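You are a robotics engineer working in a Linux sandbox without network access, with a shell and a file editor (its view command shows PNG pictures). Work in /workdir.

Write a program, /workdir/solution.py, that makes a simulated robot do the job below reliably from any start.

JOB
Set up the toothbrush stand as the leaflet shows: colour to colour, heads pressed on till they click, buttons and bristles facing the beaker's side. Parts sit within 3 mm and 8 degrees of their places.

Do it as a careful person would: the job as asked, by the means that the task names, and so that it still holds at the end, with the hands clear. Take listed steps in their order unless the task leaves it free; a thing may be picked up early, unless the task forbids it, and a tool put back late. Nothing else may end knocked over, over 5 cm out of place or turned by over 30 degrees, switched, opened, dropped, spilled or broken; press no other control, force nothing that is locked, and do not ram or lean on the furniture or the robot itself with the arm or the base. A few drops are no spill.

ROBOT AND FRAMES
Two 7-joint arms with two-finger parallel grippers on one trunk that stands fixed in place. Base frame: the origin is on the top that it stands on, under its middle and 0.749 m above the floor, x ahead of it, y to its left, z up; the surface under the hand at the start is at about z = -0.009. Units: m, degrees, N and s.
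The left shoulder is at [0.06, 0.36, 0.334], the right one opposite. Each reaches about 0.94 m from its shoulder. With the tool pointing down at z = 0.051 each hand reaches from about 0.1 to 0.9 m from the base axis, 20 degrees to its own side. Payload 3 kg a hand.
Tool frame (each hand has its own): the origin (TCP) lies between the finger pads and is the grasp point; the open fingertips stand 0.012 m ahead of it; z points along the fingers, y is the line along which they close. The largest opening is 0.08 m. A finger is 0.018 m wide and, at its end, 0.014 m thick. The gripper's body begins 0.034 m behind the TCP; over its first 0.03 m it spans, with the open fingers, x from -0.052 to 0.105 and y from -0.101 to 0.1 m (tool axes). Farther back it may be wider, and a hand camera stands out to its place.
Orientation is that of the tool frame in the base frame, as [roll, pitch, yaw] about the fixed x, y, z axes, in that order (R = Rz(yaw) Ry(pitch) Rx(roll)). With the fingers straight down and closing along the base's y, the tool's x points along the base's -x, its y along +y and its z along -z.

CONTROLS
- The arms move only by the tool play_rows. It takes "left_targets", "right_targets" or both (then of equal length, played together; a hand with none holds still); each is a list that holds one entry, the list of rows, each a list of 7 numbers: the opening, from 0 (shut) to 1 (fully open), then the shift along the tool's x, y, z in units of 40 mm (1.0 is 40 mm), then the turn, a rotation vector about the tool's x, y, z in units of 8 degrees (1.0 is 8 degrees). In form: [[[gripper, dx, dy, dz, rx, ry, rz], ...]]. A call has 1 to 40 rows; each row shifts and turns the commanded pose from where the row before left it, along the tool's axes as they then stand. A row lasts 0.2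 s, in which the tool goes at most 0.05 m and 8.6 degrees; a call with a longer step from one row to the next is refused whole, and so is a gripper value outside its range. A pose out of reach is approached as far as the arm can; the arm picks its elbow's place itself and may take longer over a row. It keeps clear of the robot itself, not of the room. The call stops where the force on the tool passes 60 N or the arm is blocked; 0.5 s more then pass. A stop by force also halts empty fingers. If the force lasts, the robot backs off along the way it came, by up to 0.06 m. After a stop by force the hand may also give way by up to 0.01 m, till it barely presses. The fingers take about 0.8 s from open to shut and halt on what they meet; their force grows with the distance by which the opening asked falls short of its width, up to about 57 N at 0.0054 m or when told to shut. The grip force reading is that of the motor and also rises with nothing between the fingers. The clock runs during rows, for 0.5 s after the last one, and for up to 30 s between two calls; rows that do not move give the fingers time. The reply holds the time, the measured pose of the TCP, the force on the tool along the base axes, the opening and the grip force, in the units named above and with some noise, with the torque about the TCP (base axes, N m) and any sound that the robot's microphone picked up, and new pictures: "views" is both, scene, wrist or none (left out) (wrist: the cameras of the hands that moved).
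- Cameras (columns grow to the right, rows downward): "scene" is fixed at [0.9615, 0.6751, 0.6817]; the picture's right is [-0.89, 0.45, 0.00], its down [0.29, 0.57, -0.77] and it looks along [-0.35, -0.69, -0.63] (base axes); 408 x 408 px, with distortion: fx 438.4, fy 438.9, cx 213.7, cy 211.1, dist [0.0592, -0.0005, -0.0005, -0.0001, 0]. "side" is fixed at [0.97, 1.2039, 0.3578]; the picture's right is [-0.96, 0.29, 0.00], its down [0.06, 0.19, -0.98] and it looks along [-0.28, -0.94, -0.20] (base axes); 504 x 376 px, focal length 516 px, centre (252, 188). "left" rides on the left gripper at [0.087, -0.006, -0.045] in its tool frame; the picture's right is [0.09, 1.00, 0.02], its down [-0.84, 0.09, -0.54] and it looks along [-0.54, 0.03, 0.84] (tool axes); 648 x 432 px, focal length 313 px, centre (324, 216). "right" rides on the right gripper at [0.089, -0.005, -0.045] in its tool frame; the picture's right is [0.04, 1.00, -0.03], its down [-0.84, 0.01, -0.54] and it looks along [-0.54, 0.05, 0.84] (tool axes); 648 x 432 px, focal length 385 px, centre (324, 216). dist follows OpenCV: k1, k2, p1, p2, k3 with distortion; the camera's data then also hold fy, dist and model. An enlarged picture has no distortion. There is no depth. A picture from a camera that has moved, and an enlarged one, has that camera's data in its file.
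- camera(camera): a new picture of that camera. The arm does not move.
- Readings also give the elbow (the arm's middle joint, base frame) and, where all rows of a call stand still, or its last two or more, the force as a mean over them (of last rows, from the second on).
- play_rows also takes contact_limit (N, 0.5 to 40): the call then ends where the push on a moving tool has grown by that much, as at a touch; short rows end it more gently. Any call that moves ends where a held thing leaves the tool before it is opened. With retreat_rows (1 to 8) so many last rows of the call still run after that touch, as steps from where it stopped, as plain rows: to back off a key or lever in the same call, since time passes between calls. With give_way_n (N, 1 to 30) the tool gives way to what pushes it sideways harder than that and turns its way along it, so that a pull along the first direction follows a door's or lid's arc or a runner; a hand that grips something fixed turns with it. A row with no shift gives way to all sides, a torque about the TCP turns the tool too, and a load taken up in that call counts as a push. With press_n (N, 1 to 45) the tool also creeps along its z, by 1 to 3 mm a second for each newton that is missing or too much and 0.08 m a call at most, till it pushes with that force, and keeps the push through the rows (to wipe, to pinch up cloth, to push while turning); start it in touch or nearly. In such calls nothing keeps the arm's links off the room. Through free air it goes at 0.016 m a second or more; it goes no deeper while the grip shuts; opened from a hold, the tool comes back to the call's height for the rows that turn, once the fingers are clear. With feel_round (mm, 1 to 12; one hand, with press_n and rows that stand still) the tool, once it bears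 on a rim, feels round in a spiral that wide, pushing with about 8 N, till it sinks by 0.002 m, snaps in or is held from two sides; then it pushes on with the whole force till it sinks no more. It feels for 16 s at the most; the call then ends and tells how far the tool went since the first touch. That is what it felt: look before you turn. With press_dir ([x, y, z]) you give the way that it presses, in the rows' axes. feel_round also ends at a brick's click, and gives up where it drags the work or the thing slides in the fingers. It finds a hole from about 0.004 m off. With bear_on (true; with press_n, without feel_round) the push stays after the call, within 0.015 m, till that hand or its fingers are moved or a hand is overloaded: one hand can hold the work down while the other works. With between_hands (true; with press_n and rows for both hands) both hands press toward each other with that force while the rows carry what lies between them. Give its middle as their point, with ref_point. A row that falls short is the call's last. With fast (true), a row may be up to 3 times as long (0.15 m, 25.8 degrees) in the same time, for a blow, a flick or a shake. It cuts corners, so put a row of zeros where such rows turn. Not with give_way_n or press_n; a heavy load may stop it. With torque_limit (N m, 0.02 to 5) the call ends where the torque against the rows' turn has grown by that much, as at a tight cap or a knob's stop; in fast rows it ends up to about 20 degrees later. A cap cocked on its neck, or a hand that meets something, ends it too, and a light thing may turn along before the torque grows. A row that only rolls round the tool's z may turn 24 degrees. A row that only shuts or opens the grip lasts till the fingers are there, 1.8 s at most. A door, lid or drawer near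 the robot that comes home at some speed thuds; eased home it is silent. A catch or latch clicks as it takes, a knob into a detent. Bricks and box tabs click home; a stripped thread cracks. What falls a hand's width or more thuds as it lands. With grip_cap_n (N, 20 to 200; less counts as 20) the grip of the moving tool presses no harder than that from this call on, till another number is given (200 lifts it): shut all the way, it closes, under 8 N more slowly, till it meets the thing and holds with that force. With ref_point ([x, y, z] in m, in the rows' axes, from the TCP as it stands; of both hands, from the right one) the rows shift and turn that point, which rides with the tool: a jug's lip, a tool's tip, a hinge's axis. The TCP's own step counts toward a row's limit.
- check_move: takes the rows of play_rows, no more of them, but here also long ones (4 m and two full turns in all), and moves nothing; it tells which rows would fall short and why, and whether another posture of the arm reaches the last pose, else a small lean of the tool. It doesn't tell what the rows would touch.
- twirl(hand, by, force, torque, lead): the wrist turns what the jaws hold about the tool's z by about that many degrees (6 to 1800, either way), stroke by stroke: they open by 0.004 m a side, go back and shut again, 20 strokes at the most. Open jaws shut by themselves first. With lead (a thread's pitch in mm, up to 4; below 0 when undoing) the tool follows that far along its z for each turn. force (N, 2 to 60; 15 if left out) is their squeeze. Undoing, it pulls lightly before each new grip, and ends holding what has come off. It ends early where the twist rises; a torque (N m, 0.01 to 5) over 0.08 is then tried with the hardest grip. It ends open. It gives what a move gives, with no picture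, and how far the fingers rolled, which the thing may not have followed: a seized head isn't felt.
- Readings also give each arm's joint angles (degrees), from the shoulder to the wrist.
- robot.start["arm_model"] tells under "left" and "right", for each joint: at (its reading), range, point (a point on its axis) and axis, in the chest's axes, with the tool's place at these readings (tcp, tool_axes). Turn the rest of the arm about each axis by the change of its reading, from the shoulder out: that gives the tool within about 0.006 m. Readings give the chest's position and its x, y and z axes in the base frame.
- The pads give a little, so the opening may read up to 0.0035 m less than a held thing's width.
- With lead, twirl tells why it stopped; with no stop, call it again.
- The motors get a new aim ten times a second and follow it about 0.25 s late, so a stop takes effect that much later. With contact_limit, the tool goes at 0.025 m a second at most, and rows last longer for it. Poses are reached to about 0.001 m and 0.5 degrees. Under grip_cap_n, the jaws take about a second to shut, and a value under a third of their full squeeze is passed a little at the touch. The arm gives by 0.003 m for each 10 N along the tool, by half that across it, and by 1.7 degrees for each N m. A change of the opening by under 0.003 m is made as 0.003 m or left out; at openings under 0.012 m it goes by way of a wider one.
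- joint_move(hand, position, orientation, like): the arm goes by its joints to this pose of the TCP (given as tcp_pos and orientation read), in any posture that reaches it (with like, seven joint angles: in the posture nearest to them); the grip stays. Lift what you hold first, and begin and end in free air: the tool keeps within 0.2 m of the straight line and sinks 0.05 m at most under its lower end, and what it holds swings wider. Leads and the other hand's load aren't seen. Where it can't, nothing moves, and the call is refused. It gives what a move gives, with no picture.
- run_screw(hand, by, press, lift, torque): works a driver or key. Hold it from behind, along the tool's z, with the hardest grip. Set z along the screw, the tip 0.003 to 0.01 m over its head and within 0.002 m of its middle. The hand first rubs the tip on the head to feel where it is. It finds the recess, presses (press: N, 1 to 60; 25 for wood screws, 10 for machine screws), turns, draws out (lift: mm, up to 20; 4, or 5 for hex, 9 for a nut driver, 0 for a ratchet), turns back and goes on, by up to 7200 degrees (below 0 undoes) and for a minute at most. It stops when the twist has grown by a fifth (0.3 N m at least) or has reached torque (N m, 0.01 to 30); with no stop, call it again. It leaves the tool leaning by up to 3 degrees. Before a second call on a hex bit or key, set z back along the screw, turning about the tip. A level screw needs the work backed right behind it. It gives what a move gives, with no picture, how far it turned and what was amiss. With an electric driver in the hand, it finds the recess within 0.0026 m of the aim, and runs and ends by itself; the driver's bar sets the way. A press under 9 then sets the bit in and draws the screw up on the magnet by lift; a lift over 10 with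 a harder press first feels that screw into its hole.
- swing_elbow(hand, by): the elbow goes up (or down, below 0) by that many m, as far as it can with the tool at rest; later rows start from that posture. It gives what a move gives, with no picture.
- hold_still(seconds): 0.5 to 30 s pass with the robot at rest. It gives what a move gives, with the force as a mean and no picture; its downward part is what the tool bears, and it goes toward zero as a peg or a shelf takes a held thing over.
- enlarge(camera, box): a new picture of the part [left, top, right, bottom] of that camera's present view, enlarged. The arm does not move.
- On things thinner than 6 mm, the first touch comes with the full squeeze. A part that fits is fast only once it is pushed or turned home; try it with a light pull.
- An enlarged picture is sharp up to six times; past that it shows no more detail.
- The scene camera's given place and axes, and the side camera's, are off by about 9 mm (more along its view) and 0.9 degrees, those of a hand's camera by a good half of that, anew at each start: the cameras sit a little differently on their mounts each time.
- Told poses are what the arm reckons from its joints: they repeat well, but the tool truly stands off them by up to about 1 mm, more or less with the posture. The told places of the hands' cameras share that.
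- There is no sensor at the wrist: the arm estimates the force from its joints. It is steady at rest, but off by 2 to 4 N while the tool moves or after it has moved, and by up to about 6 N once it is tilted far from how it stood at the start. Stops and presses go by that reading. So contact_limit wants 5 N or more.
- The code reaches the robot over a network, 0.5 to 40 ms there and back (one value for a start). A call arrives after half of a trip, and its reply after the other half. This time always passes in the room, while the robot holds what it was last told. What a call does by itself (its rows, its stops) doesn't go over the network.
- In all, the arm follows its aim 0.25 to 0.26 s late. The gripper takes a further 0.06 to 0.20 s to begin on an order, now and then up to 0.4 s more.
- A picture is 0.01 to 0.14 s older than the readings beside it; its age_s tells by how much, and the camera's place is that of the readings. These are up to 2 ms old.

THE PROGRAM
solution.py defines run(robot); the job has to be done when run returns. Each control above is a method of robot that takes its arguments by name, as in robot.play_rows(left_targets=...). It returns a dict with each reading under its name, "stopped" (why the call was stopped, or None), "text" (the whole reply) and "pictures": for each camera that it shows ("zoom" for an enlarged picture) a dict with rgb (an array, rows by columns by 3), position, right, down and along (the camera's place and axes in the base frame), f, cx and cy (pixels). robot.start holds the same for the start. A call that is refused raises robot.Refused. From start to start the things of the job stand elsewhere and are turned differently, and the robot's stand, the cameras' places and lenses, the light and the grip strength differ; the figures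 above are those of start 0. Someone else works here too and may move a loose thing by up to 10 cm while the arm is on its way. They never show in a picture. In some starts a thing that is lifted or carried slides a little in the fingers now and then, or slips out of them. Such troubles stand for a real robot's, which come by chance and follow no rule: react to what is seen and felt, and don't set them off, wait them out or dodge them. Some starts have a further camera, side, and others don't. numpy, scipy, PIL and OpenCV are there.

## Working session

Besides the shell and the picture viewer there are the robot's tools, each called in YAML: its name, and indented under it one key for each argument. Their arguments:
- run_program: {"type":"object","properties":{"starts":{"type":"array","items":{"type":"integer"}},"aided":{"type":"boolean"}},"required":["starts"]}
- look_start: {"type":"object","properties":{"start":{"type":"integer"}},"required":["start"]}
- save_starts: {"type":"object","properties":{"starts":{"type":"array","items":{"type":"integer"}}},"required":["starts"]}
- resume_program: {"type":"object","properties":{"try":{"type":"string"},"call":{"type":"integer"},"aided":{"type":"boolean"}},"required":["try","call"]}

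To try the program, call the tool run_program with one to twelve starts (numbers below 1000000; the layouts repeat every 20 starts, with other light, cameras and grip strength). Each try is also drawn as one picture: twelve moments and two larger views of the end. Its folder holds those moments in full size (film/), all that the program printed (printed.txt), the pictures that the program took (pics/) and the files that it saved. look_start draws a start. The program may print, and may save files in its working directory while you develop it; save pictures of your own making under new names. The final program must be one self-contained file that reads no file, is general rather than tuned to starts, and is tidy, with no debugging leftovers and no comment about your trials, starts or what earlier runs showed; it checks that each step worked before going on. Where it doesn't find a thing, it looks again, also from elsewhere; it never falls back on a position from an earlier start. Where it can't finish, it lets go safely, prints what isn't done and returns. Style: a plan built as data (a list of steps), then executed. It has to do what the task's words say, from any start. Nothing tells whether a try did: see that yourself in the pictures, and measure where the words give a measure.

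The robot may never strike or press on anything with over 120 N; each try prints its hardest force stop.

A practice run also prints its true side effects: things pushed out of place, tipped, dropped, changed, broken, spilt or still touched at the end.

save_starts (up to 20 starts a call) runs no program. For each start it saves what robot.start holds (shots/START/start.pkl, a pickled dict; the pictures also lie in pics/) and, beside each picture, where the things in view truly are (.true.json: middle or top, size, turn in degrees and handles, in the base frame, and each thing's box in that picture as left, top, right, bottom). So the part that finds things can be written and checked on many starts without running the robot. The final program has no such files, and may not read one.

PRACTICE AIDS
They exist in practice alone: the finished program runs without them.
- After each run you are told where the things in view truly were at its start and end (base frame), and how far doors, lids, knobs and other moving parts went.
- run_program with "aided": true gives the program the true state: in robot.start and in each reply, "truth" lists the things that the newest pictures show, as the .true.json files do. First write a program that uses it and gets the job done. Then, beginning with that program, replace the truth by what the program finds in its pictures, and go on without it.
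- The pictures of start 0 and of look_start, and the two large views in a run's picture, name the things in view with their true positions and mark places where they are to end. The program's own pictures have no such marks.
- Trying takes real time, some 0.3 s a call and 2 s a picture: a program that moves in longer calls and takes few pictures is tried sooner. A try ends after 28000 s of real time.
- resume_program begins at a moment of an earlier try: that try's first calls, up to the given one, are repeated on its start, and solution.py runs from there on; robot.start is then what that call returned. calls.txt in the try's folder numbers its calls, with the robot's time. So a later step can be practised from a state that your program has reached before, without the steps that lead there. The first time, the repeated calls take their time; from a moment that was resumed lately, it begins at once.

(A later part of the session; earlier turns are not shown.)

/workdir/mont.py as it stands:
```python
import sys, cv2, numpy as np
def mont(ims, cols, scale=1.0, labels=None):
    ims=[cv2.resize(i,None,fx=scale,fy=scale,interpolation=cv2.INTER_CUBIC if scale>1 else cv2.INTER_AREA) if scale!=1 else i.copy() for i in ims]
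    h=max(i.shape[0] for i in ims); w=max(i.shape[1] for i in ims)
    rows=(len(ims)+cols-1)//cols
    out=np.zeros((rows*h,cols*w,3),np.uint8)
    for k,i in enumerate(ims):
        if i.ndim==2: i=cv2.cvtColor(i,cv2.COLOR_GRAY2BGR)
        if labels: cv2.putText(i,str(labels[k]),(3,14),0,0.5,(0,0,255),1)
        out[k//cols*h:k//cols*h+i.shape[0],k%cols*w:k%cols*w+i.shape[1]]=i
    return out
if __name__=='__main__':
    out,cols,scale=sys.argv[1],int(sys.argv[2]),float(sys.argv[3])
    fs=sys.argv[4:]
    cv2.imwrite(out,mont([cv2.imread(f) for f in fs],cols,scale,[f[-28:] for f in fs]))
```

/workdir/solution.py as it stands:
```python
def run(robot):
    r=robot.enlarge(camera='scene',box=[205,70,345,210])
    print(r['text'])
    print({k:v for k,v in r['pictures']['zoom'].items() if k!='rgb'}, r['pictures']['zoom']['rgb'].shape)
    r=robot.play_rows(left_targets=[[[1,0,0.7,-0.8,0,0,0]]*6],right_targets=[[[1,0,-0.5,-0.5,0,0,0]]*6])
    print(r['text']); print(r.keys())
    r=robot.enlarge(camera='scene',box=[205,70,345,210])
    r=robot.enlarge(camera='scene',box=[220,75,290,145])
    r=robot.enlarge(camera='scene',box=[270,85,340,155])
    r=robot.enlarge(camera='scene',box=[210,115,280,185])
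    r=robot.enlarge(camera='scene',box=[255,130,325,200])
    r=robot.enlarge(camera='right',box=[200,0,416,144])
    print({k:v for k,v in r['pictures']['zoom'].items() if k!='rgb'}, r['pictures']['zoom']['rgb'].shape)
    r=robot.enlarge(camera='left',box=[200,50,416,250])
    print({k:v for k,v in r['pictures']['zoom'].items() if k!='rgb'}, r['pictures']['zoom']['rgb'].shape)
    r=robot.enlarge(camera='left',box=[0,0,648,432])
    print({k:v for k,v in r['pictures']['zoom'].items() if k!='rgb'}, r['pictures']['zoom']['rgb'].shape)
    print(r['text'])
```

```bash
cd /workdir; cat > lay.py <<'E'
import json,pickle,sys
for s in sys.argv[1:]:
    d=pickle.load(open(f'shots/{s}/start.pkl','rb'))
    t=json.load(open(f'shots/{s}/pics/000_scene.true.json'))['things']
    print('==',s,d['left_tcp_pos'],d['right_tcp_pos'], 'side' in d['pictures'])
    by={}
    for x in t: by.setdefault(x['name'],[]).append(x)
    for n,l in by.items():
        print('  ',n[-8:],l[0]['size'],' '.join('(%d,%d,%d|%d%s)'%(x['centre'][0]*1000,x['centre'][1]*1000,x['foot_top_z'][0]*1000,x['yaw'],'' if x['tilt']==0 else ' T%d'%x['tilt']) for x in l))
E
python3 lay.py 20 27 47 31 32 52 1012 33;  python3 mont.py v/b.png 3 1 $(for i in 12 11 10; do echo shots/$i/pics/000_scene.png shots/$i/pics/000_side.png shots/$i/pics/000_left.png; done)
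```

```text
== 20 [0.5383, 0.2818, 0.3279] [0.5022, -0.1853, 0.3295] True
   sh stand [0.257, 0.145, 0.03] (537,-4,-9|92)
   h handle [0.03, 0.026, 0.157] (537,-341,-5|-21) (545,-243,-5|-22) (480,-233,-5|146) (482,-283,-5|-124)
   ker ring [0.022, 0.022, 0.01] (622,266,-5|173) (705,289,-9|-179) (661,319,-5|-179) (594,403,-9|-95)
   g beaker [0.06, 0.06, 0.08] (635,-293,-5|137)
   othpaste [0.047, 0.032, 0.133] (477,279,-5|25)
   ush head [0.016, 0.019, 0.075] (533,210,-5|98) (565,231,-5|114) (567,283,-5|62) (557,321,-5|101)
   ead tray [0.213, 0.265, 0.016] (555,262,-9|87)
== 27 [0.5938, 0.1664, 0.3141] [0.5461, -0.2596, 0.2743] True
   sh stand [0.238, 0.135, 0.028] (513,-72,-8|80)
   h handle [0.028, 0.024, 0.146] (464,-304,-4|96) (526,-412,-4|71) (534,-310,-4|111) (456,-407,-4|81)
   ker ring [0.02, 0.02, 0.009] (482,179,-4|144) (425,241,-4|130) (518,349,-8|-16) (726,332,-8|-140)
   g beaker [0.056, 0.056, 0.075] (592,-298,-5|-4 T9)
   othpaste [0.043, 0.03, 0.123] (568,152,-4|-57)
   ush head [0.015, 0.018, 0.069] (511,134,-4|41) (525,189,-4|92) (514,243,-4|65) (557,249,-4|91)
   dle tray [0.196, 0.245, 0.011] (540,-362,-8|86)
== 47 [0.5548, 0.2379, 0.2597] [0.4889, -0.2937, 0.2966] True
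   sh stand [0.238, 0.135, 0.028] (513,-72,-8|80)
   h handle [0.028, 0.024, 0.146] (464,-304,-4|96) (527,-412,-4|71) (534,-309,-4|111) (456,-406,-4|81)
   ker ring [0.02, 0.02, 0.009] (482,179,-4|144) (425,241,-4|130) (518,350,-8|-16) (726,332,-8|-139)
   g beaker [0.056, 0.056, 0.075] (593,-293,-5|-4 T11)
   othpaste [0.043, 0.03, 0.123] (568,152,-4|-57)
   ush head [0.015, 0.018, 0.069] (511,134,-4|41) (525,189,-4|92) (514,243,-4|65) (557,249,-4|91)
   ead tray [0.195, 0.273, 0.017] (528,206,-8|65)
== 31 [0.5976, 0.2052, 0.2635] [0.4523, -0.2849, 0.3057] True
   sh stand [0.252, 0.143, 0.029] (458,-59,-7|136)
   h handle [0.029, 0.025, 0.154] (623,-245,-3|-85) (563,-280,-3|-81) (630,-364,-3|75) (670,-293,-3|21)
   ker ring [0.022, 0.022, 0.009] (322,348,-7|-78) (345,185,-4|-175) (248,304,-7|-74) (308,243,-4|127)
   g beaker [0.059, 0.059, 0.079] (772,-282,-3|-45)
   othpaste [0.046, 0.032, 0.13] (200,156,-4|147)
   ush head [0.016, 0.019, 0.073] (342,87,-4|141) (338,148,-4|173) (276,208,-4|110) (242,232,-4|101)
   leaflet [0.42, 0.193, 0.265] (315,-288,-7|132)
== 32 [0.6059, 0.2571, 0.3171] [0.5809, -0.1891, 0.2827] True
   sh stand [0.233, 0.132, 0.027] (476,5,-1|97)
   h handle [0.027, 0.023, 0.143] (479,-363,3|150) (447,-234,3|-96) (518,-349,3|59) (527,-259,3|-55)
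   ker ring [0.02, 0.02, 0.009] (447,225,3|85) (390,415,-1|136) (445,320,3|-73) (483,379,3|74)
   g beaker [0.054, 0.054, 0.073] (624,-321,3|100)
   othpaste [0.042, 0.029, 0.121] (516,308,-12|14 T97)
   ush head [0.014, 0.017, 0.068] (505,223,3|104) (501,261,3|144) (494,304,3|113) (440,336,3|109)
   dle tray [0.207, 0.242, 0.011] (549,-290,-1|98)
== 52 [0.573, 0.2703, 0.2585] [0.6246, -0.2818, 0.3297] True
   sh stand [0.233, 0.132, 0.027] (476,5,-1|97)
   h handle [0.027, 0.023, 0.143] (479,-363,3|150) (447,-234,3|-96) (518,-349,3|59) (527,-259,3|-55)
   ker ring [0.02, 0.02, 0.009] (447,225,3|85) (390,415,-1|136) (477,327,3|-118) (483,379,3|74)
   g beaker [0.054, 0.054, 0.073] (624,-322,3|99)
   othpaste [0.042, 0.029, 0.121] (516,308,-12|21 T97)
   ush head [0.014, 0.017, 0.068] (505,222,3|104) (502,261,3|144) (481,308,3|97) (440,336,3|110)
   ead tray [0.199, 0.266, 0.016] (493,291,-1|112)
== 1012 [0.5617, 0.2524, 0.2602] [0.5534, -0.2075, 0.3495] True
   sh stand [0.233, 0.132, 0.027] (476,5,-1|97)
   h handle [0.027, 0.023, 0.143] (479,-363,3|150) (447,-234,3|-96) (518,-349,3|59) (527,-259,3|-55)
   ker ring [0.02, 0.02, 0.009] (447,225,3|85) (390,415,-1|136) (490,326,3|148) (483,379,3|74)
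   g beaker [0.054, 0.054, 0.073] (624,-322,3|99)
   othpaste [0.042, 0.029, 0.121] (531,315,-12|1 T97)
   ush head [0.014, 0.017, 0.068] (505,222,3|104) (502,261,3|144) (497,307,3|103) (440,336,3|110)
   ead tray [0.199, 0.266, 0.016] (493,291,-1|112)
== 33 [0.5309, 0.2262, 0.2906] [0.5534, -0.1527, 0.2642] True
   sh stand [0.245, 0.139, 0.029] (471,31,-4|103)
   h handle [0.029, 0.025, 0.15] (532,-159,0|60) (429,-278,0|-93) (465,-173,0|-155) (542,-263,0|-129)
   ker ring [0.021, 0.021, 0.009] (507,299,0|-46) (566,418,1|10) (543,376,0|70) (405,445,-4|-38)
   g beaker [0.057, 0.057, 0.077] (612,-282,0|113)
   othpaste [0.044, 0.031, 0.126] (465,451,-4|7)
   ush head [0.015, 0.018, 0.071] (463,240,0|87) (445,275,0|141) (477,312,0|73) (446,353,0|157)
   dle tray [0.202, 0.243, 0.012] (531,-226,-4|93)
```

View /workdir/v/b.png

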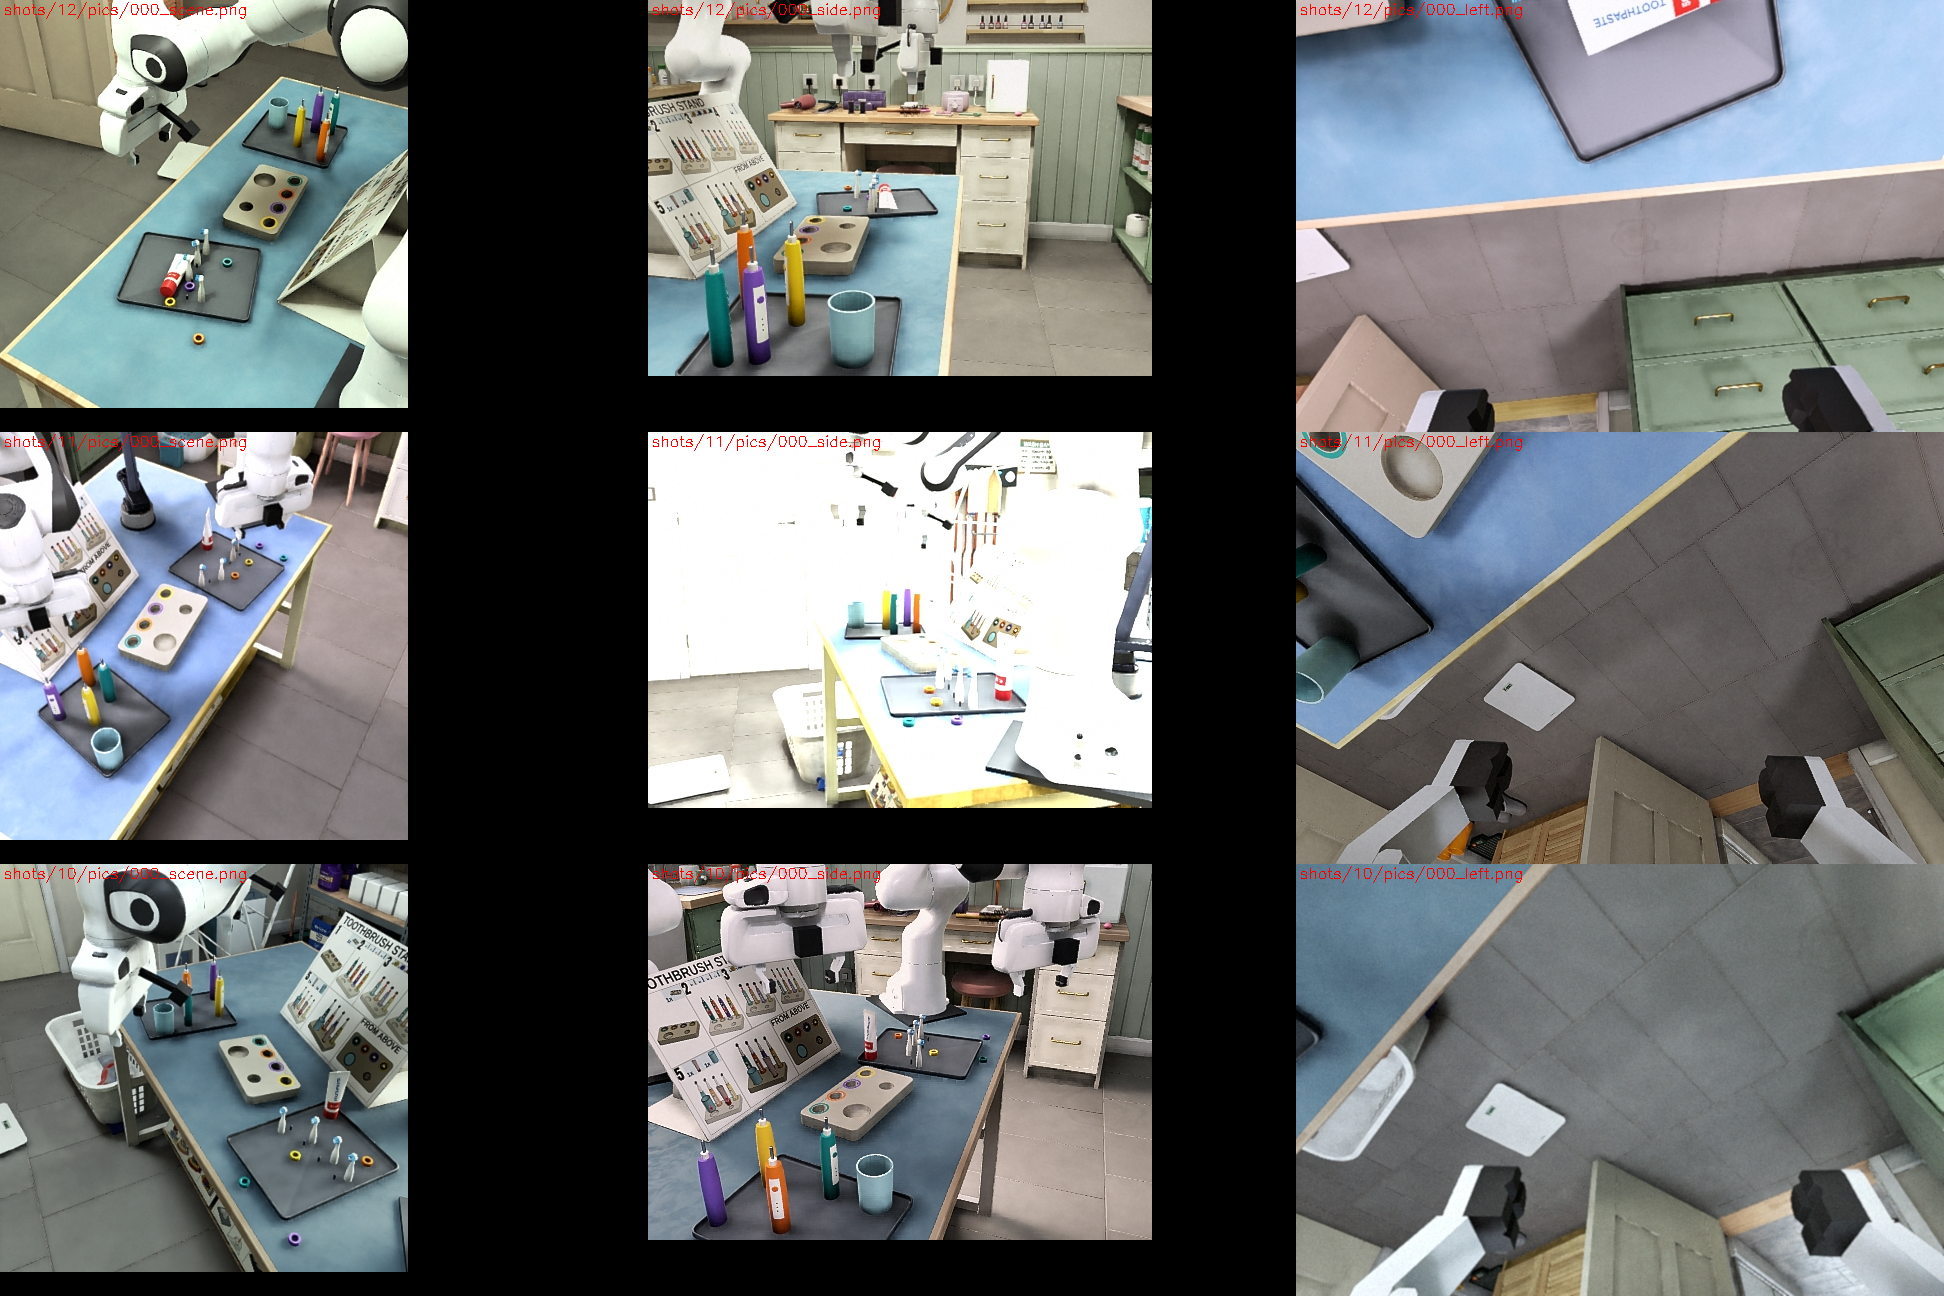

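```bash
cd /workdir; python3 -c "
import json,glob,numpy as np
for s in sorted([int(p.split('/')[1]) for p in glob.glob('shots/*')],key=lambda s:(s%20,s)):
    seen={}
    for f in glob.glob(f'shots/{s}/pics/*.true.json'):
        for x in json.load(open(f))['things']:
            seen[x['name']]=x
    st=seen['toothbrush stand']
    a=np.radians(st['yaw']); u=np.array([np.cos(a),np.sin(a)]); n=np.array([np.sin(a),-np.cos(a)])
    for k,x in seen.items():
        if k in('toothbrush stand','toothbrush handle','marker ring','rinsing beaker','travel toothpaste','brush head','brush head tray','handle tray'): continue
        d=np.array(x['centre'][:2])-st['centre'][:2]
        print(s,k,x['centre'],x['size'],x['yaw'],'rel',(d@n).round(3),(d@u).round(3),x['yaw']-st['yaw'],[k for k in x if k not in('name','centre','size','yaw','tilt','foot_top_z','box')])
"
python3 -c "
import pickle,numpy as np
from scipy.spatial.transform import Rotation as Ro
for s in range(20):
    d=pickle.load(open(f'/workdir/shots/{s}/start.pkl','rb'))
    o=[]
    for h in('left','right'):
        R=Ro.from_euler('xyz',d[h+'_orientation'],degrees=True).as_matrix(); p=d['pictures'][h]
        o+=[(R.T@(p['position']-d[h+'_tcp_pos'])*1000).round(0),(R.T@p['along']).round(2),(R.T@p['right']).round(2)]
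    print(s,*o)
"
```

```text
31 leaflet [0.315, -0.288, 0.125] [0.42, 0.193, 0.265] 132.0 rel -0.264 -0.056 -4.0 []
0 [ 86.  -6. -45.] [-0.54  0.03  0.84] [0.09 1.   0.03] [ 90.  -5. -45.] [-0.54  0.04  0.84] [ 0.03  1.   -0.03]
1 [ 86.   2. -43.] [-0.54  0.05  0.84] [ 0.05  1.   -0.03] [ 91.   6. -47.] [-0.58 -0.02  0.81] [0.05 1.   0.07]
2 [ 85.   3. -45.] [-0.53 -0.07  0.84] [-0.08  1.    0.03] [ 90.   5. -45.] [-0.58  0.02  0.81] [-0.05  1.   -0.06]
3 [ 92.  -1. -48.] [-0.63 -0.05  0.78] [0.04 0.99 0.09] [ 85.   6. -44.] [-0.59  0.04  0.8 ] [0.08 1.   0.02]
4 [ 87.   5. -42.] [-0.6  -0.05  0.8 ] [-0.    1.    0.05] [ 88.  -5. -47.] [-0.6  -0.01  0.8 ] [0.01 1.   0.02]
5 [ 87.  -5. -42.] [-0.59  0.06  0.81] [-0.    1.   -0.08] [ 89.   2. -48.] [-0.5  -0.03  0.87] [0.05 1.   0.07]
6 [ 86.   6. -46.] [-0.62  0.01  0.79] [0.04 1.   0.02] [ 82.   5. -42.] [-0.57 -0.04  0.82] [-0.05  1.    0.01]
7 [ 89.   0. -43.] [-0.52  0.03  0.86] [-0.01  1.   -0.04] [ 85.  -4. -46.] [-0.58  0.02  0.82] [ 0.02  1.   -0.01]
8 [ 87.   2. -44.] [-0.6  -0.04  0.8 ] [0.02 1.   0.06] [ 89.   3. -45.] [-0.52  0.02  0.85] [-0.01  1.   -0.03]
9 [ 89.   2. -46.] [-0.6  -0.06  0.8 ] [-0.    1.    0.07] [ 88.  -1. -45.] [-0.58 -0.05  0.81] [0.04 1.   0.09]
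10 [ 82.  -6. -44.] [-0.63 -0.02  0.78] [0.   1.   0.02] [ 92.  -1. -47.] [-0.61  0.01  0.79] [0.07 1.   0.05]
11 [ 87.  -4. -45.] [-0.59 -0.03  0.81] [0.01 1.   0.05] [ 83.   1. -42.] [-0.53 -0.02  0.84] [0.02 1.   0.04]
12 [ 87.  -5. -45.] [-0.56  0.06  0.82] [-0.01  1.   -0.07] [ 87.  -0. -44.] [-0.51 -0.02  0.86] [-0.07  1.   -0.03]
13 [ 81.  -7. -43.] [-0.63 -0.02  0.78] [0.04 1.   0.06] [ 85.   1. -45.] [-0.61 -0.04  0.79] [0.01 1.   0.05]
14 [ 91.  -6. -44.] [-0.6  -0.02  0.8 ] [0.06 1.   0.07] [ 87.   1. -45.] [-0.59  0.03  0.81] [-0.    1.   -0.04]
15 [ 83.  -3. -43.] [-0.51 -0.04  0.86] [-0.11  0.99 -0.02] [ 93.   3. -46.] [-0.57 -0.03  0.82] [-0.09  1.   -0.02]
16 [ 90.   4. -47.] [-0.55  0.03  0.83] [ 0.06  1.   -0.  ] [ 86.   6. -44.] [-0.58 -0.02  0.81] [0.   1.   0.03]
17 [ 91.   5. -44.] [-0.61  0.05  0.79] [-0.05  0.99 -0.1 ] [ 93.   1. -45.] [-0.49  0.02  0.87] [ 0.03  1.   -0.01]
18 [ 85.   1. -46.] [-0.56 -0.05  0.83] [-0.1   1.   -0.01] [ 91.   1. -42.] [-0.61  0.02  0.79] [-0.07  1.   -0.07]
19 [ 89.  -1. -45.] [-0.58 -0.04  0.81] [0.01 1.   0.06] [ 91.   3. -42.] [-0.62  0.04  0.79] [ 0.03  1.   -0.02]
```

```bash
cd /workdir; mkdir -p dev; cat > dev/lib0.py <<'E'
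import numpy as np, cv2, pickle, time
from scipy.spatial.transform import Rotation as Rot
def unit(v):
    v=np.asarray(v,float); return v/np.linalg.norm(v)
def down(yaw=0.,pitch=0.):
    """yaw 0: camera on the robot's side; pitch>0 makes the camera look more downward"""
    return (Rot.from_euler('z',yaw,degrees=True)*Rot.from_euler('y',pitch,degrees=True)).as_matrix()@np.diag([-1.,1,-1])
class Arm:
    def __init__(s,robot,name):
        s.robot,s.name=robot,name; s.grip=1.; s.read(robot.start)
        p=robot.start['pictures'].get(name) or robot.camera(camera=name)['pictures'][name]
        s.cp=s.R.T@(p['position']-s.p); s.cR=s.R.T@np.array([p['right'],p['down'],p['along']]).T; s.f=p['f']
    def read(s,r):
        s.r=r; s.p=np.array(r[s.name+'_tcp_pos']); s.R=Rot.from_euler('xyz',r[s.name+'_orientation'],degrees=True).as_matrix()
    def rows(s,p,R,step=0.045,ang=8.):
        rv=Rot.from_matrix(s.R.T@R).as_rotvec(); n=int(max(1,np.ceil(np.linalg.norm(p-s.p)/step),np.ceil(np.degrees(np.linalg.norm(rv))/ang)))
        out=[];Rc=s.R
        for i in range(n):
            out.append([s.grip,*(Rc.T@(p-s.p)/n/0.04),*(np.degrees(rv)/n/8)]); Rc=Rc@Rot.from_rotvec(rv/n).as_matrix()
        return [[float(x) for x in r] for r in out]
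    def play(s,rows,**k):
        for i in range(0,len(rows),40):
            r=s.robot.play_rows(**{s.name+'_targets':[rows[i:i+40]]},**k); s.read(r)
            if r['stopped']: print('STOP',r['stopped']);break
        return r
    def go(s,p=None,R=None,step=0.045,settle=0,**k):
        p=s.p if p is None else np.asarray(p,float); R=s.R if R is None else R
        t=time.time()
        r=s.play(s.rows(p,R,step)+[[s.grip,0,0,0,0,0,0]]*settle,**k)
        print(s.name,'go',p.round(4),'err',((s.p-p)*1000).round(1),np.degrees(Rot.from_matrix(R.T@s.R).as_rotvec()).round(2),r[s.name+'_joint angles'],r[s.name+'_force'],r['clock'],'%.1fs'%(time.time()-t))
        return r
    def aim(s,target,dist,yaw,elev):
        """camera looks at target, heading yaw, elev degrees below level"""
        off=np.degrees(np.arctan2(-s.cR[0,2],s.cR[2,2]))
        R=down(yaw,elev-(90-off))
        c=np.asarray(target)-dist*(R@s.cR[:,2])
        return c-R@s.cp,R
    def shot(s,tag,target=None,zoom=1):
        if zoom==1: r=s.robot.camera(camera=s.name); p=r['pictures'][s.name]
        else:
            q=s.cR.T@(s.R.T@(np.asarray(target)-s.p)-s.cp); u,v=324+s.f*q[0]/q[2],216+s.f*q[1]/q[2]
            w,h=648/zoom,432/zoom; l=int(np.clip(u-w/2,0,648-w)); t=int(np.clip(v-h/2,0,432-h))
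            r=s.robot.enlarge(camera=s.name,box=[l,t,int(l+w),int(t+h)]); p=r['pictures']['zoom']
        LOG.append(dict(tag=tag,hand=s.name,pic=p,p=s.p,R=s.R,truth=r.get('truth'),keys=list(r),text=r['text']))
        return p
LOG=[]
E
cat dev/lib0.py > solution.py; cat >> solution.py <<'E'
def run(robot):
    import os; print(os.getcwd(), os.listdir('.'))
    L,R=Arm(robot,'left'),Arm(robot,'right')
    T=robot.start['truth']; print(type(T))
    T=T['things'] if isinstance(T,dict) else T
    g=lambda n:[np.array(t['centre']) for t in T if t['name']==n]
    st=g('toothbrush stand')[0]
    L.go([0.45,0.35,0.35],down(0,20))
    for i in range(3): L.play([[1,0,0,0,0,0,0]]); print(L.p,L.r['left_orientation'])
    L.go([0.45,0.35,0.35],down(0,20))
    L.go([0.45,0.35,0.35],down(0,20))
    L.shot('overL'); print(LOG[-1]['keys'],LOG[-1]['text'])
    R.go(*R.aim(st,0.33,0,85)); R.shot('stand'); R.shot('stand2',st,2)
    R.shot('hole',st+[-0.03,-0.09,0.01],6); R.shot('hole',st+[0.03,-0.07,0.01],5);R.shot('hole',st+[0.03,0.07,0.01],6)
    h=g('toothbrush handle')[2]
    R.go([0.4,-0.3,0.35],down(0,0))
    R.go(*R.aim(h+[0,0,0.03],0.25,0,35)); R.shot('h',h,2); R.shot('h',h+[0,0,0.06],6); R.shot('h',h+[0,0,-0.06],6)
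    hd=g('brush head')[3]
    L.go([0.5,0.45,0.3],down(-70,0))
    L.go(*L.aim(hd,0.26,-70,35)); L.shot('hd',hd,2); L.shot('hd',hd,4); L.shot('hd',hd+[0,0,0.02],6); L.shot('r',g('marker ring')[3],6); L.shot('t',g('travel toothpaste')[0],2.4)
    L.go([0.5,0.45,0.3],down(-70,0))
    L.go(*L.aim(hd,0.26,-70,85)); L.shot('hd',hd,2); L.shot('hd',hd,6); L.shot('r',g('marker ring')[3],6); L.shot('t',g('travel toothpaste')[0],3)
    L.go([0.55,0.15,0.3],down(0,0)); R.go([0.5,-0.3,0.35],down(0,0))
    R.go(*R.aim(L.p,0.35,90,15)); R.shot('grip'); R.shot('grip',L.p,3)
    L.go(None,down(-90,0)); R.shot('grip'); R.shot('grip',L.p,3)
    L.grip=0; L.play([[0,0,0,0,0,0,0]]); R.shot('grip',L.p,6)
    pickle.dump(LOG,open('log.pkl','wb'))
E
```

```text
(no output)
```

run_program:
  starts: [0]
  aided: true

```text
start 0: the program ran to its end; ended at 33 s after 41 calls; force stops 0; side effects: none; picture: runs/004_start0/film.png
truly, at the start (base frame, m): toothbrush stand middle [0.537, -0.004, 0.006], turned 92.0 degrees; toothbrush handle middle [0.537, -0.341, 0.074], turned -21.0 degrees; marker ring middle [0.622, 0.266, 0.0], turned 173.0 degrees; toothbrush handle middle [0.545, -0.243, 0.074], turned -22.0 degrees; marker ring middle [0.701, 0.29, -0.004], turned -178.0 degrees; toothbrush handle middle [0.48, -0.233, 0.074], turned 146.0 degrees; marker ring middle [0.661, 0.319, 0.0], turned -179.0 degrees; toothbrush handle middle [0.482, -0.283, 0.074], turned -124.0 degrees; marker ring middle [0.594, 0.403, -0.004], turned -95.0 degrees; rinsing beaker middle [0.635, -0.293, 0.035], turned 137.0 degrees; travel toothpaste middle [0.477, 0.279, 0.062], turned 25.0 degrees; brush head middle [0.533, 0.21, 0.033], turned 98.0 degrees; brush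 head middle [0.565, 0.231, 0.033], turned 114.0 degrees; brush head middle [0.567, 0.283, 0.033], turned 62.0 degrees; brush head middle [0.557, 0.321, 0.033], turned 101.0 degrees; brush head tray middle [0.555, 0.262, -0.001], turned 87.0 degrees
truly, at the end (base frame, m): toothbrush stand middle [0.537, -0.004, 0.006], turned 92.0 degrees; toothbrush handle middle [0.537, -0.341, 0.074], turned -21.0 degrees; marker ring middle [0.622, 0.266, 0.0], turned 173.0 degrees; toothbrush handle middle [0.545, -0.243, 0.074], turned -22.0 degrees; marker ring middle [0.701, 0.29, -0.004], turned -178.0 degrees; toothbrush handle middle [0.48, -0.233, 0.074], turned 146.0 degrees; marker ring middle [0.661, 0.319, 0.0], turned -179.0 degrees; toothbrush handle middle [0.482, -0.283, 0.074], turned -124.0 degrees; marker ring middle [0.594, 0.403, -0.004], turned -95.0 degrees; rinsing beaker middle [0.635, -0.293, 0.035], turned 137.0 degrees; travel toothpaste middle [0.477, 0.279, 0.062], turned 25.0 degrees; brush head middle [0.533, 0.21, 0.033], turned 98.0 degrees; brush head middle [0.565, 0.231, 0.033], turned 114.0 degrees; brush head middle [0.567, 0.283, 0.033], turned 62.0 degrees; brush head middle [0.557, 0.321, 0.033], turned 101.0 degrees; brush head tray middle [0.555, 0.262, -0.001], turned 87.0 degrees
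/workdir/runs/004_start0 ['.link', 'solution.py', 'printed.txt', 'pics']
<class 'list'>
left go [0.45 0.35 0.35] err [ 0.1 -0.1 -0.3] [0.1  0.1  0.28] [0.9, -15.5, 0.3, 130.3, 0.6, 85.2, 0.8] [1.0, 1.0, -1.1] 2.1 1.4s
[0.4501 0.3499 0.3496] [-179.8, -20.1, 179.7]
[0.4501 0.3499 0.3496] [-179.8, -20.1, 179.7]
[0.4501 0.3499 0.3496] [-179.8, -20.1, 179.7]
left go [0.45 0.35 0.35] err [0.1 0.  0.4] [-0.16 -0.2  -0.38] [0.9, -15.7, 0.4, 130.3, 0.4, 85.1, 1.5] [1.3, 1.5, -1.1] 5.7 0.7s
left go [0.45 0.35 0.35] err [ 0.   0.1 -0.5] [0.1  0.1  0.28] [0.9, -15.5, 0.3, 130.3, 0.6, 85.2, 0.8] [1.1, 0.9, -0.6] 6.5 0.4s
['stopped', 'text', 'taken', 'truth', 'pictures'] taken
right go [ 0.5667 -0.0139  0.2527] err [-0.3 -0.2  0.1] [ 0.06 -0.01  0.27] [18.1, 31.6, 15.2, 84.9, 6.6, 88.1, 31.3] [-1.6, -2.1, 2.5] 9.0 1.5s
right go [ 0.4  -0.3   0.35] err [ 0.8 -1.1 -0.9] [-0.3 -0.1 -0.1] [5.9, -37.7, 3.4, 151.3, 2.6, 66.2, 7.4] [0.1, -1.4, 1.9] 11.3 1.4s
right go [ 0.3755 -0.2394  0.2395] err [ 0.4 -0.3  0.1] [0.04 0.19 0.09] [-12.0, -50.3, 51.3, 173.4, 51.4, 32.6, -8.5] [2.5, -1.1, 0.4] 13.2 1.6s
left go [0.5  0.45 0.3 ] err [-1.1  0.   0.5] [-0.2  0.2  0.1] [4.0, -15.5, -15.1, 140.0, -5.1, 54.9, -77.7] [0.8, -0.4, -1.5] 15.9 1.7s
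left go [0.5166 0.4297 0.1737] err [-0.1  0.2  0.3] [-0.03  0.01 -0.55] [10.2, 1.3, -23.3, 144.1, 38.5, 38.4, -114.0] [1.9, -0.1, -0.2] 17.0 0.8s
left go [0.5  0.45 0.3 ] err [ 0.9 -0.7 -0.4] [-0.2 -0.2  0.1] [5.8, -15.3, -16.7, 139.9, -5.2, 54.7, -77.5] [2.8, -0.1, -0.2] 19.0 1.3s
left go [0.5676 0.2895 0.2123] err [-0.5 -0.7 -0.7] [ 0.05 -0.08  0.09] [15.9, 11.6, -0.8, 121.3, -24.3, 65.8, -41.3] [1.4, -0.3, -0.4] 20.7 1.2s
left go [0.55 0.15 0.3 ] err [-1.2  1.  -0.1] [-0.   0.1  0.2] [20.5, -0.7, 2.6, 124.3, 0.1, 56.5, 22.9] [1.0, 0.6, -0.5] 24.1 2.0s
right go [ 0.5  -0.3   0.35] err [ 0.8 -0.1  0.8] [0.1 0.2 0.1] [-41.9, -26.7, 44.9, 134.9, 20.2, 66.4, -8.7] [0.3, -0.6, 1.0] 25.4 1.1s
right go [ 0.5596 -0.09    0.4173] err [-2.1  1.  -0.4] [-0.34  0.29 -0.59] [-14.0, -7.0, 30.9, 119.8, 50.5, 63.0, -96.5] [-0.9, -0.6, 2.2] 28.6 2.1s
left go [0.5488 0.151  0.2999] err [ 0.   0.2 -0.4] [0.1 0.3 0.2] [20.4, -0.6, 2.8, 124.3, -0.2, 56.6, -66.9] [1.6, -0.1, 0.7] 31.5 1.9s
```

```bash
cd /workdir; d=$(ls -d runs/* | tail -1); ls $d; cat $d/printed.txt
```

```text
calls.txt
film
film.png
log.pkl
pics
printed.txt
solution.py
/workdir/runs/004_start0 ['.link', 'solution.py', 'printed.txt', 'pics']
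<class 'list'>
left go [0.45 0.35 0.35] err [ 0.1 -0.1 -0.3] [0.1  0.1  0.28] [0.9, -15.5, 0.3, 130.3, 0.6, 85.2, 0.8] [1.0, 1.0, -1.1] 2.1 1.4s
[0.4501 0.3499 0.3496] [-179.8, -20.1, 179.7]
[0.4501 0.3499 0.3496] [-179.8, -20.1, 179.7]
[0.4501 0.3499 0.3496] [-179.8, -20.1, 179.7]
left go [0.45 0.35 0.35] err [0.1 0.  0.4] [-0.16 -0.2  -0.38] [0.9, -15.7, 0.4, 130.3, 0.4, 85.1, 1.5] [1.3, 1.5, -1.1] 5.7 0.7s
left go [0.45 0.35 0.35] err [ 0.   0.1 -0.5] [0.1  0.1  0.28] [0.9, -15.5, 0.3, 130.3, 0.6, 85.2, 0.8] [1.1, 0.9, -0.6] 6.5 0.4s
['stopped', 'text', 'taken', 'truth', 'pictures'] taken
right go [ 0.5667 -0.0139  0.2527] err [-0.3 -0.2  0.1] [ 0.06 -0.01  0.27] [18.1, 31.6, 15.2, 84.9, 6.6, 88.1, 31.3] [-1.6, -2.1, 2.5] 9.0 1.5s
right go [ 0.4  -0.3   0.35] err [ 0.8 -1.1 -0.9] [-0.3 -0.1 -0.1] [5.9, -37.7, 3.4, 151.3, 2.6, 66.2, 7.4] [0.1, -1.4, 1.9] 11.3 1.4s
right go [ 0.3755 -0.2394  0.2395] err [ 0.4 -0.3  0.1] [0.04 0.19 0.09] [-12.0, -50.3, 51.3, 173.4, 51.4, 32.6, -8.5] [2.5, -1.1, 0.4] 13.2 1.6s
left go [0.5  0.45 0.3 ] err [-1.1  0.   0.5] [-0.2  0.2  0.1] [4.0, -15.5, -15.1, 140.0, -5.1, 54.9, -77.7] [0.8, -0.4, -1.5] 15.9 1.7s
left go [0.5166 0.4297 0.1737] err [-0.1  0.2  0.3] [-0.03  0.01 -0.55] [10.2, 1.3, -23.3, 144.1, 38.5, 38.4, -114.0] [1.9, -0.1, -0.2] 17.0 0.8s
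left go [0.5  0.45 0.3 ] err [ 0.9 -0.7 -0.4] [-0.2 -0.2  0.1] [5.8, -15.3, -16.7, 139.9, -5.2, 54.7, -77.5] [2.8, -0.1, -0.2] 19.0 1.3s
left go [0.5676 0.2895 0.2123] err [-0.5 -0.7 -0.7] [ 0.05 -0.08  0.09] [15.9, 11.6, -0.8, 121.3, -24.3, 65.8, -41.3] [1.4, -0.3, -0.4] 20.7 1.2s
left go [0.55 0.15 0.3 ] err [-1.2  1.  -0.1] [-0.   0.1  0.2] [20.5, -0.7, 2.6, 124.3, 0.1, 56.5, 22.9] [1.0, 0.6, -0.5] 24.1 2.0s
right go [ 0.5  -0.3   0.35] err [ 0.8 -0.1  0.8] [0.1 0.2 0.1] [-41.9, -26.7, 44.9, 134.9, 20.2, 66.4, -8.7] [0.3, -0.6, 1.0] 25.4 1.1s
right go [ 0.5596 -0.09    0.4173] err [-2.1  1.  -0.4] [-0.34  0.29 -0.59] [-14.0, -7.0, 30.9, 119.8, 50.5, 63.0, -96.5] [-0.9, -0.6, 2.2] 28.6 2.1s
left go [0.5488 0.151  0.2999] err [ 0.   0.2 -0.4] [0.1 0.3 0.2] [20.4, -0.6, 2.8, 124.3, -0.2, 56.6, -66.9] [1.6, -0.1, 0.7] 31.5 1.9s
```

```bash
cd /workdir; cat > vl.py <<'E'
import sys,pickle,cv2,glob
from mont import mont
d=sorted(glob.glob(f'runs/{sys.argv[1]}*'))[-1]
L=pickle.load(open(d+'/log.pkl','rb'))
idx=eval(sys.argv[2]); cols=int(sys.argv[3]); sc=float(sys.argv[4])
cv2.imwrite(sys.argv[5] if len(sys.argv)>5 else 'v/a.png',mont([L[i]['pic']['rgb'][:,:,::-1].copy() for i in idx],cols,sc,['%d %s'%(i,L[i]['tag']) for i in idx]))
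print(len(L))
E
python3 vl.py 004 'range(0,9)' 3 0.9; python3 vl.py 004 '[9,10,11,12,13,14,15,16,17,19,21,22]' 3 0.9 v/b.png
```

```text
23
23
```

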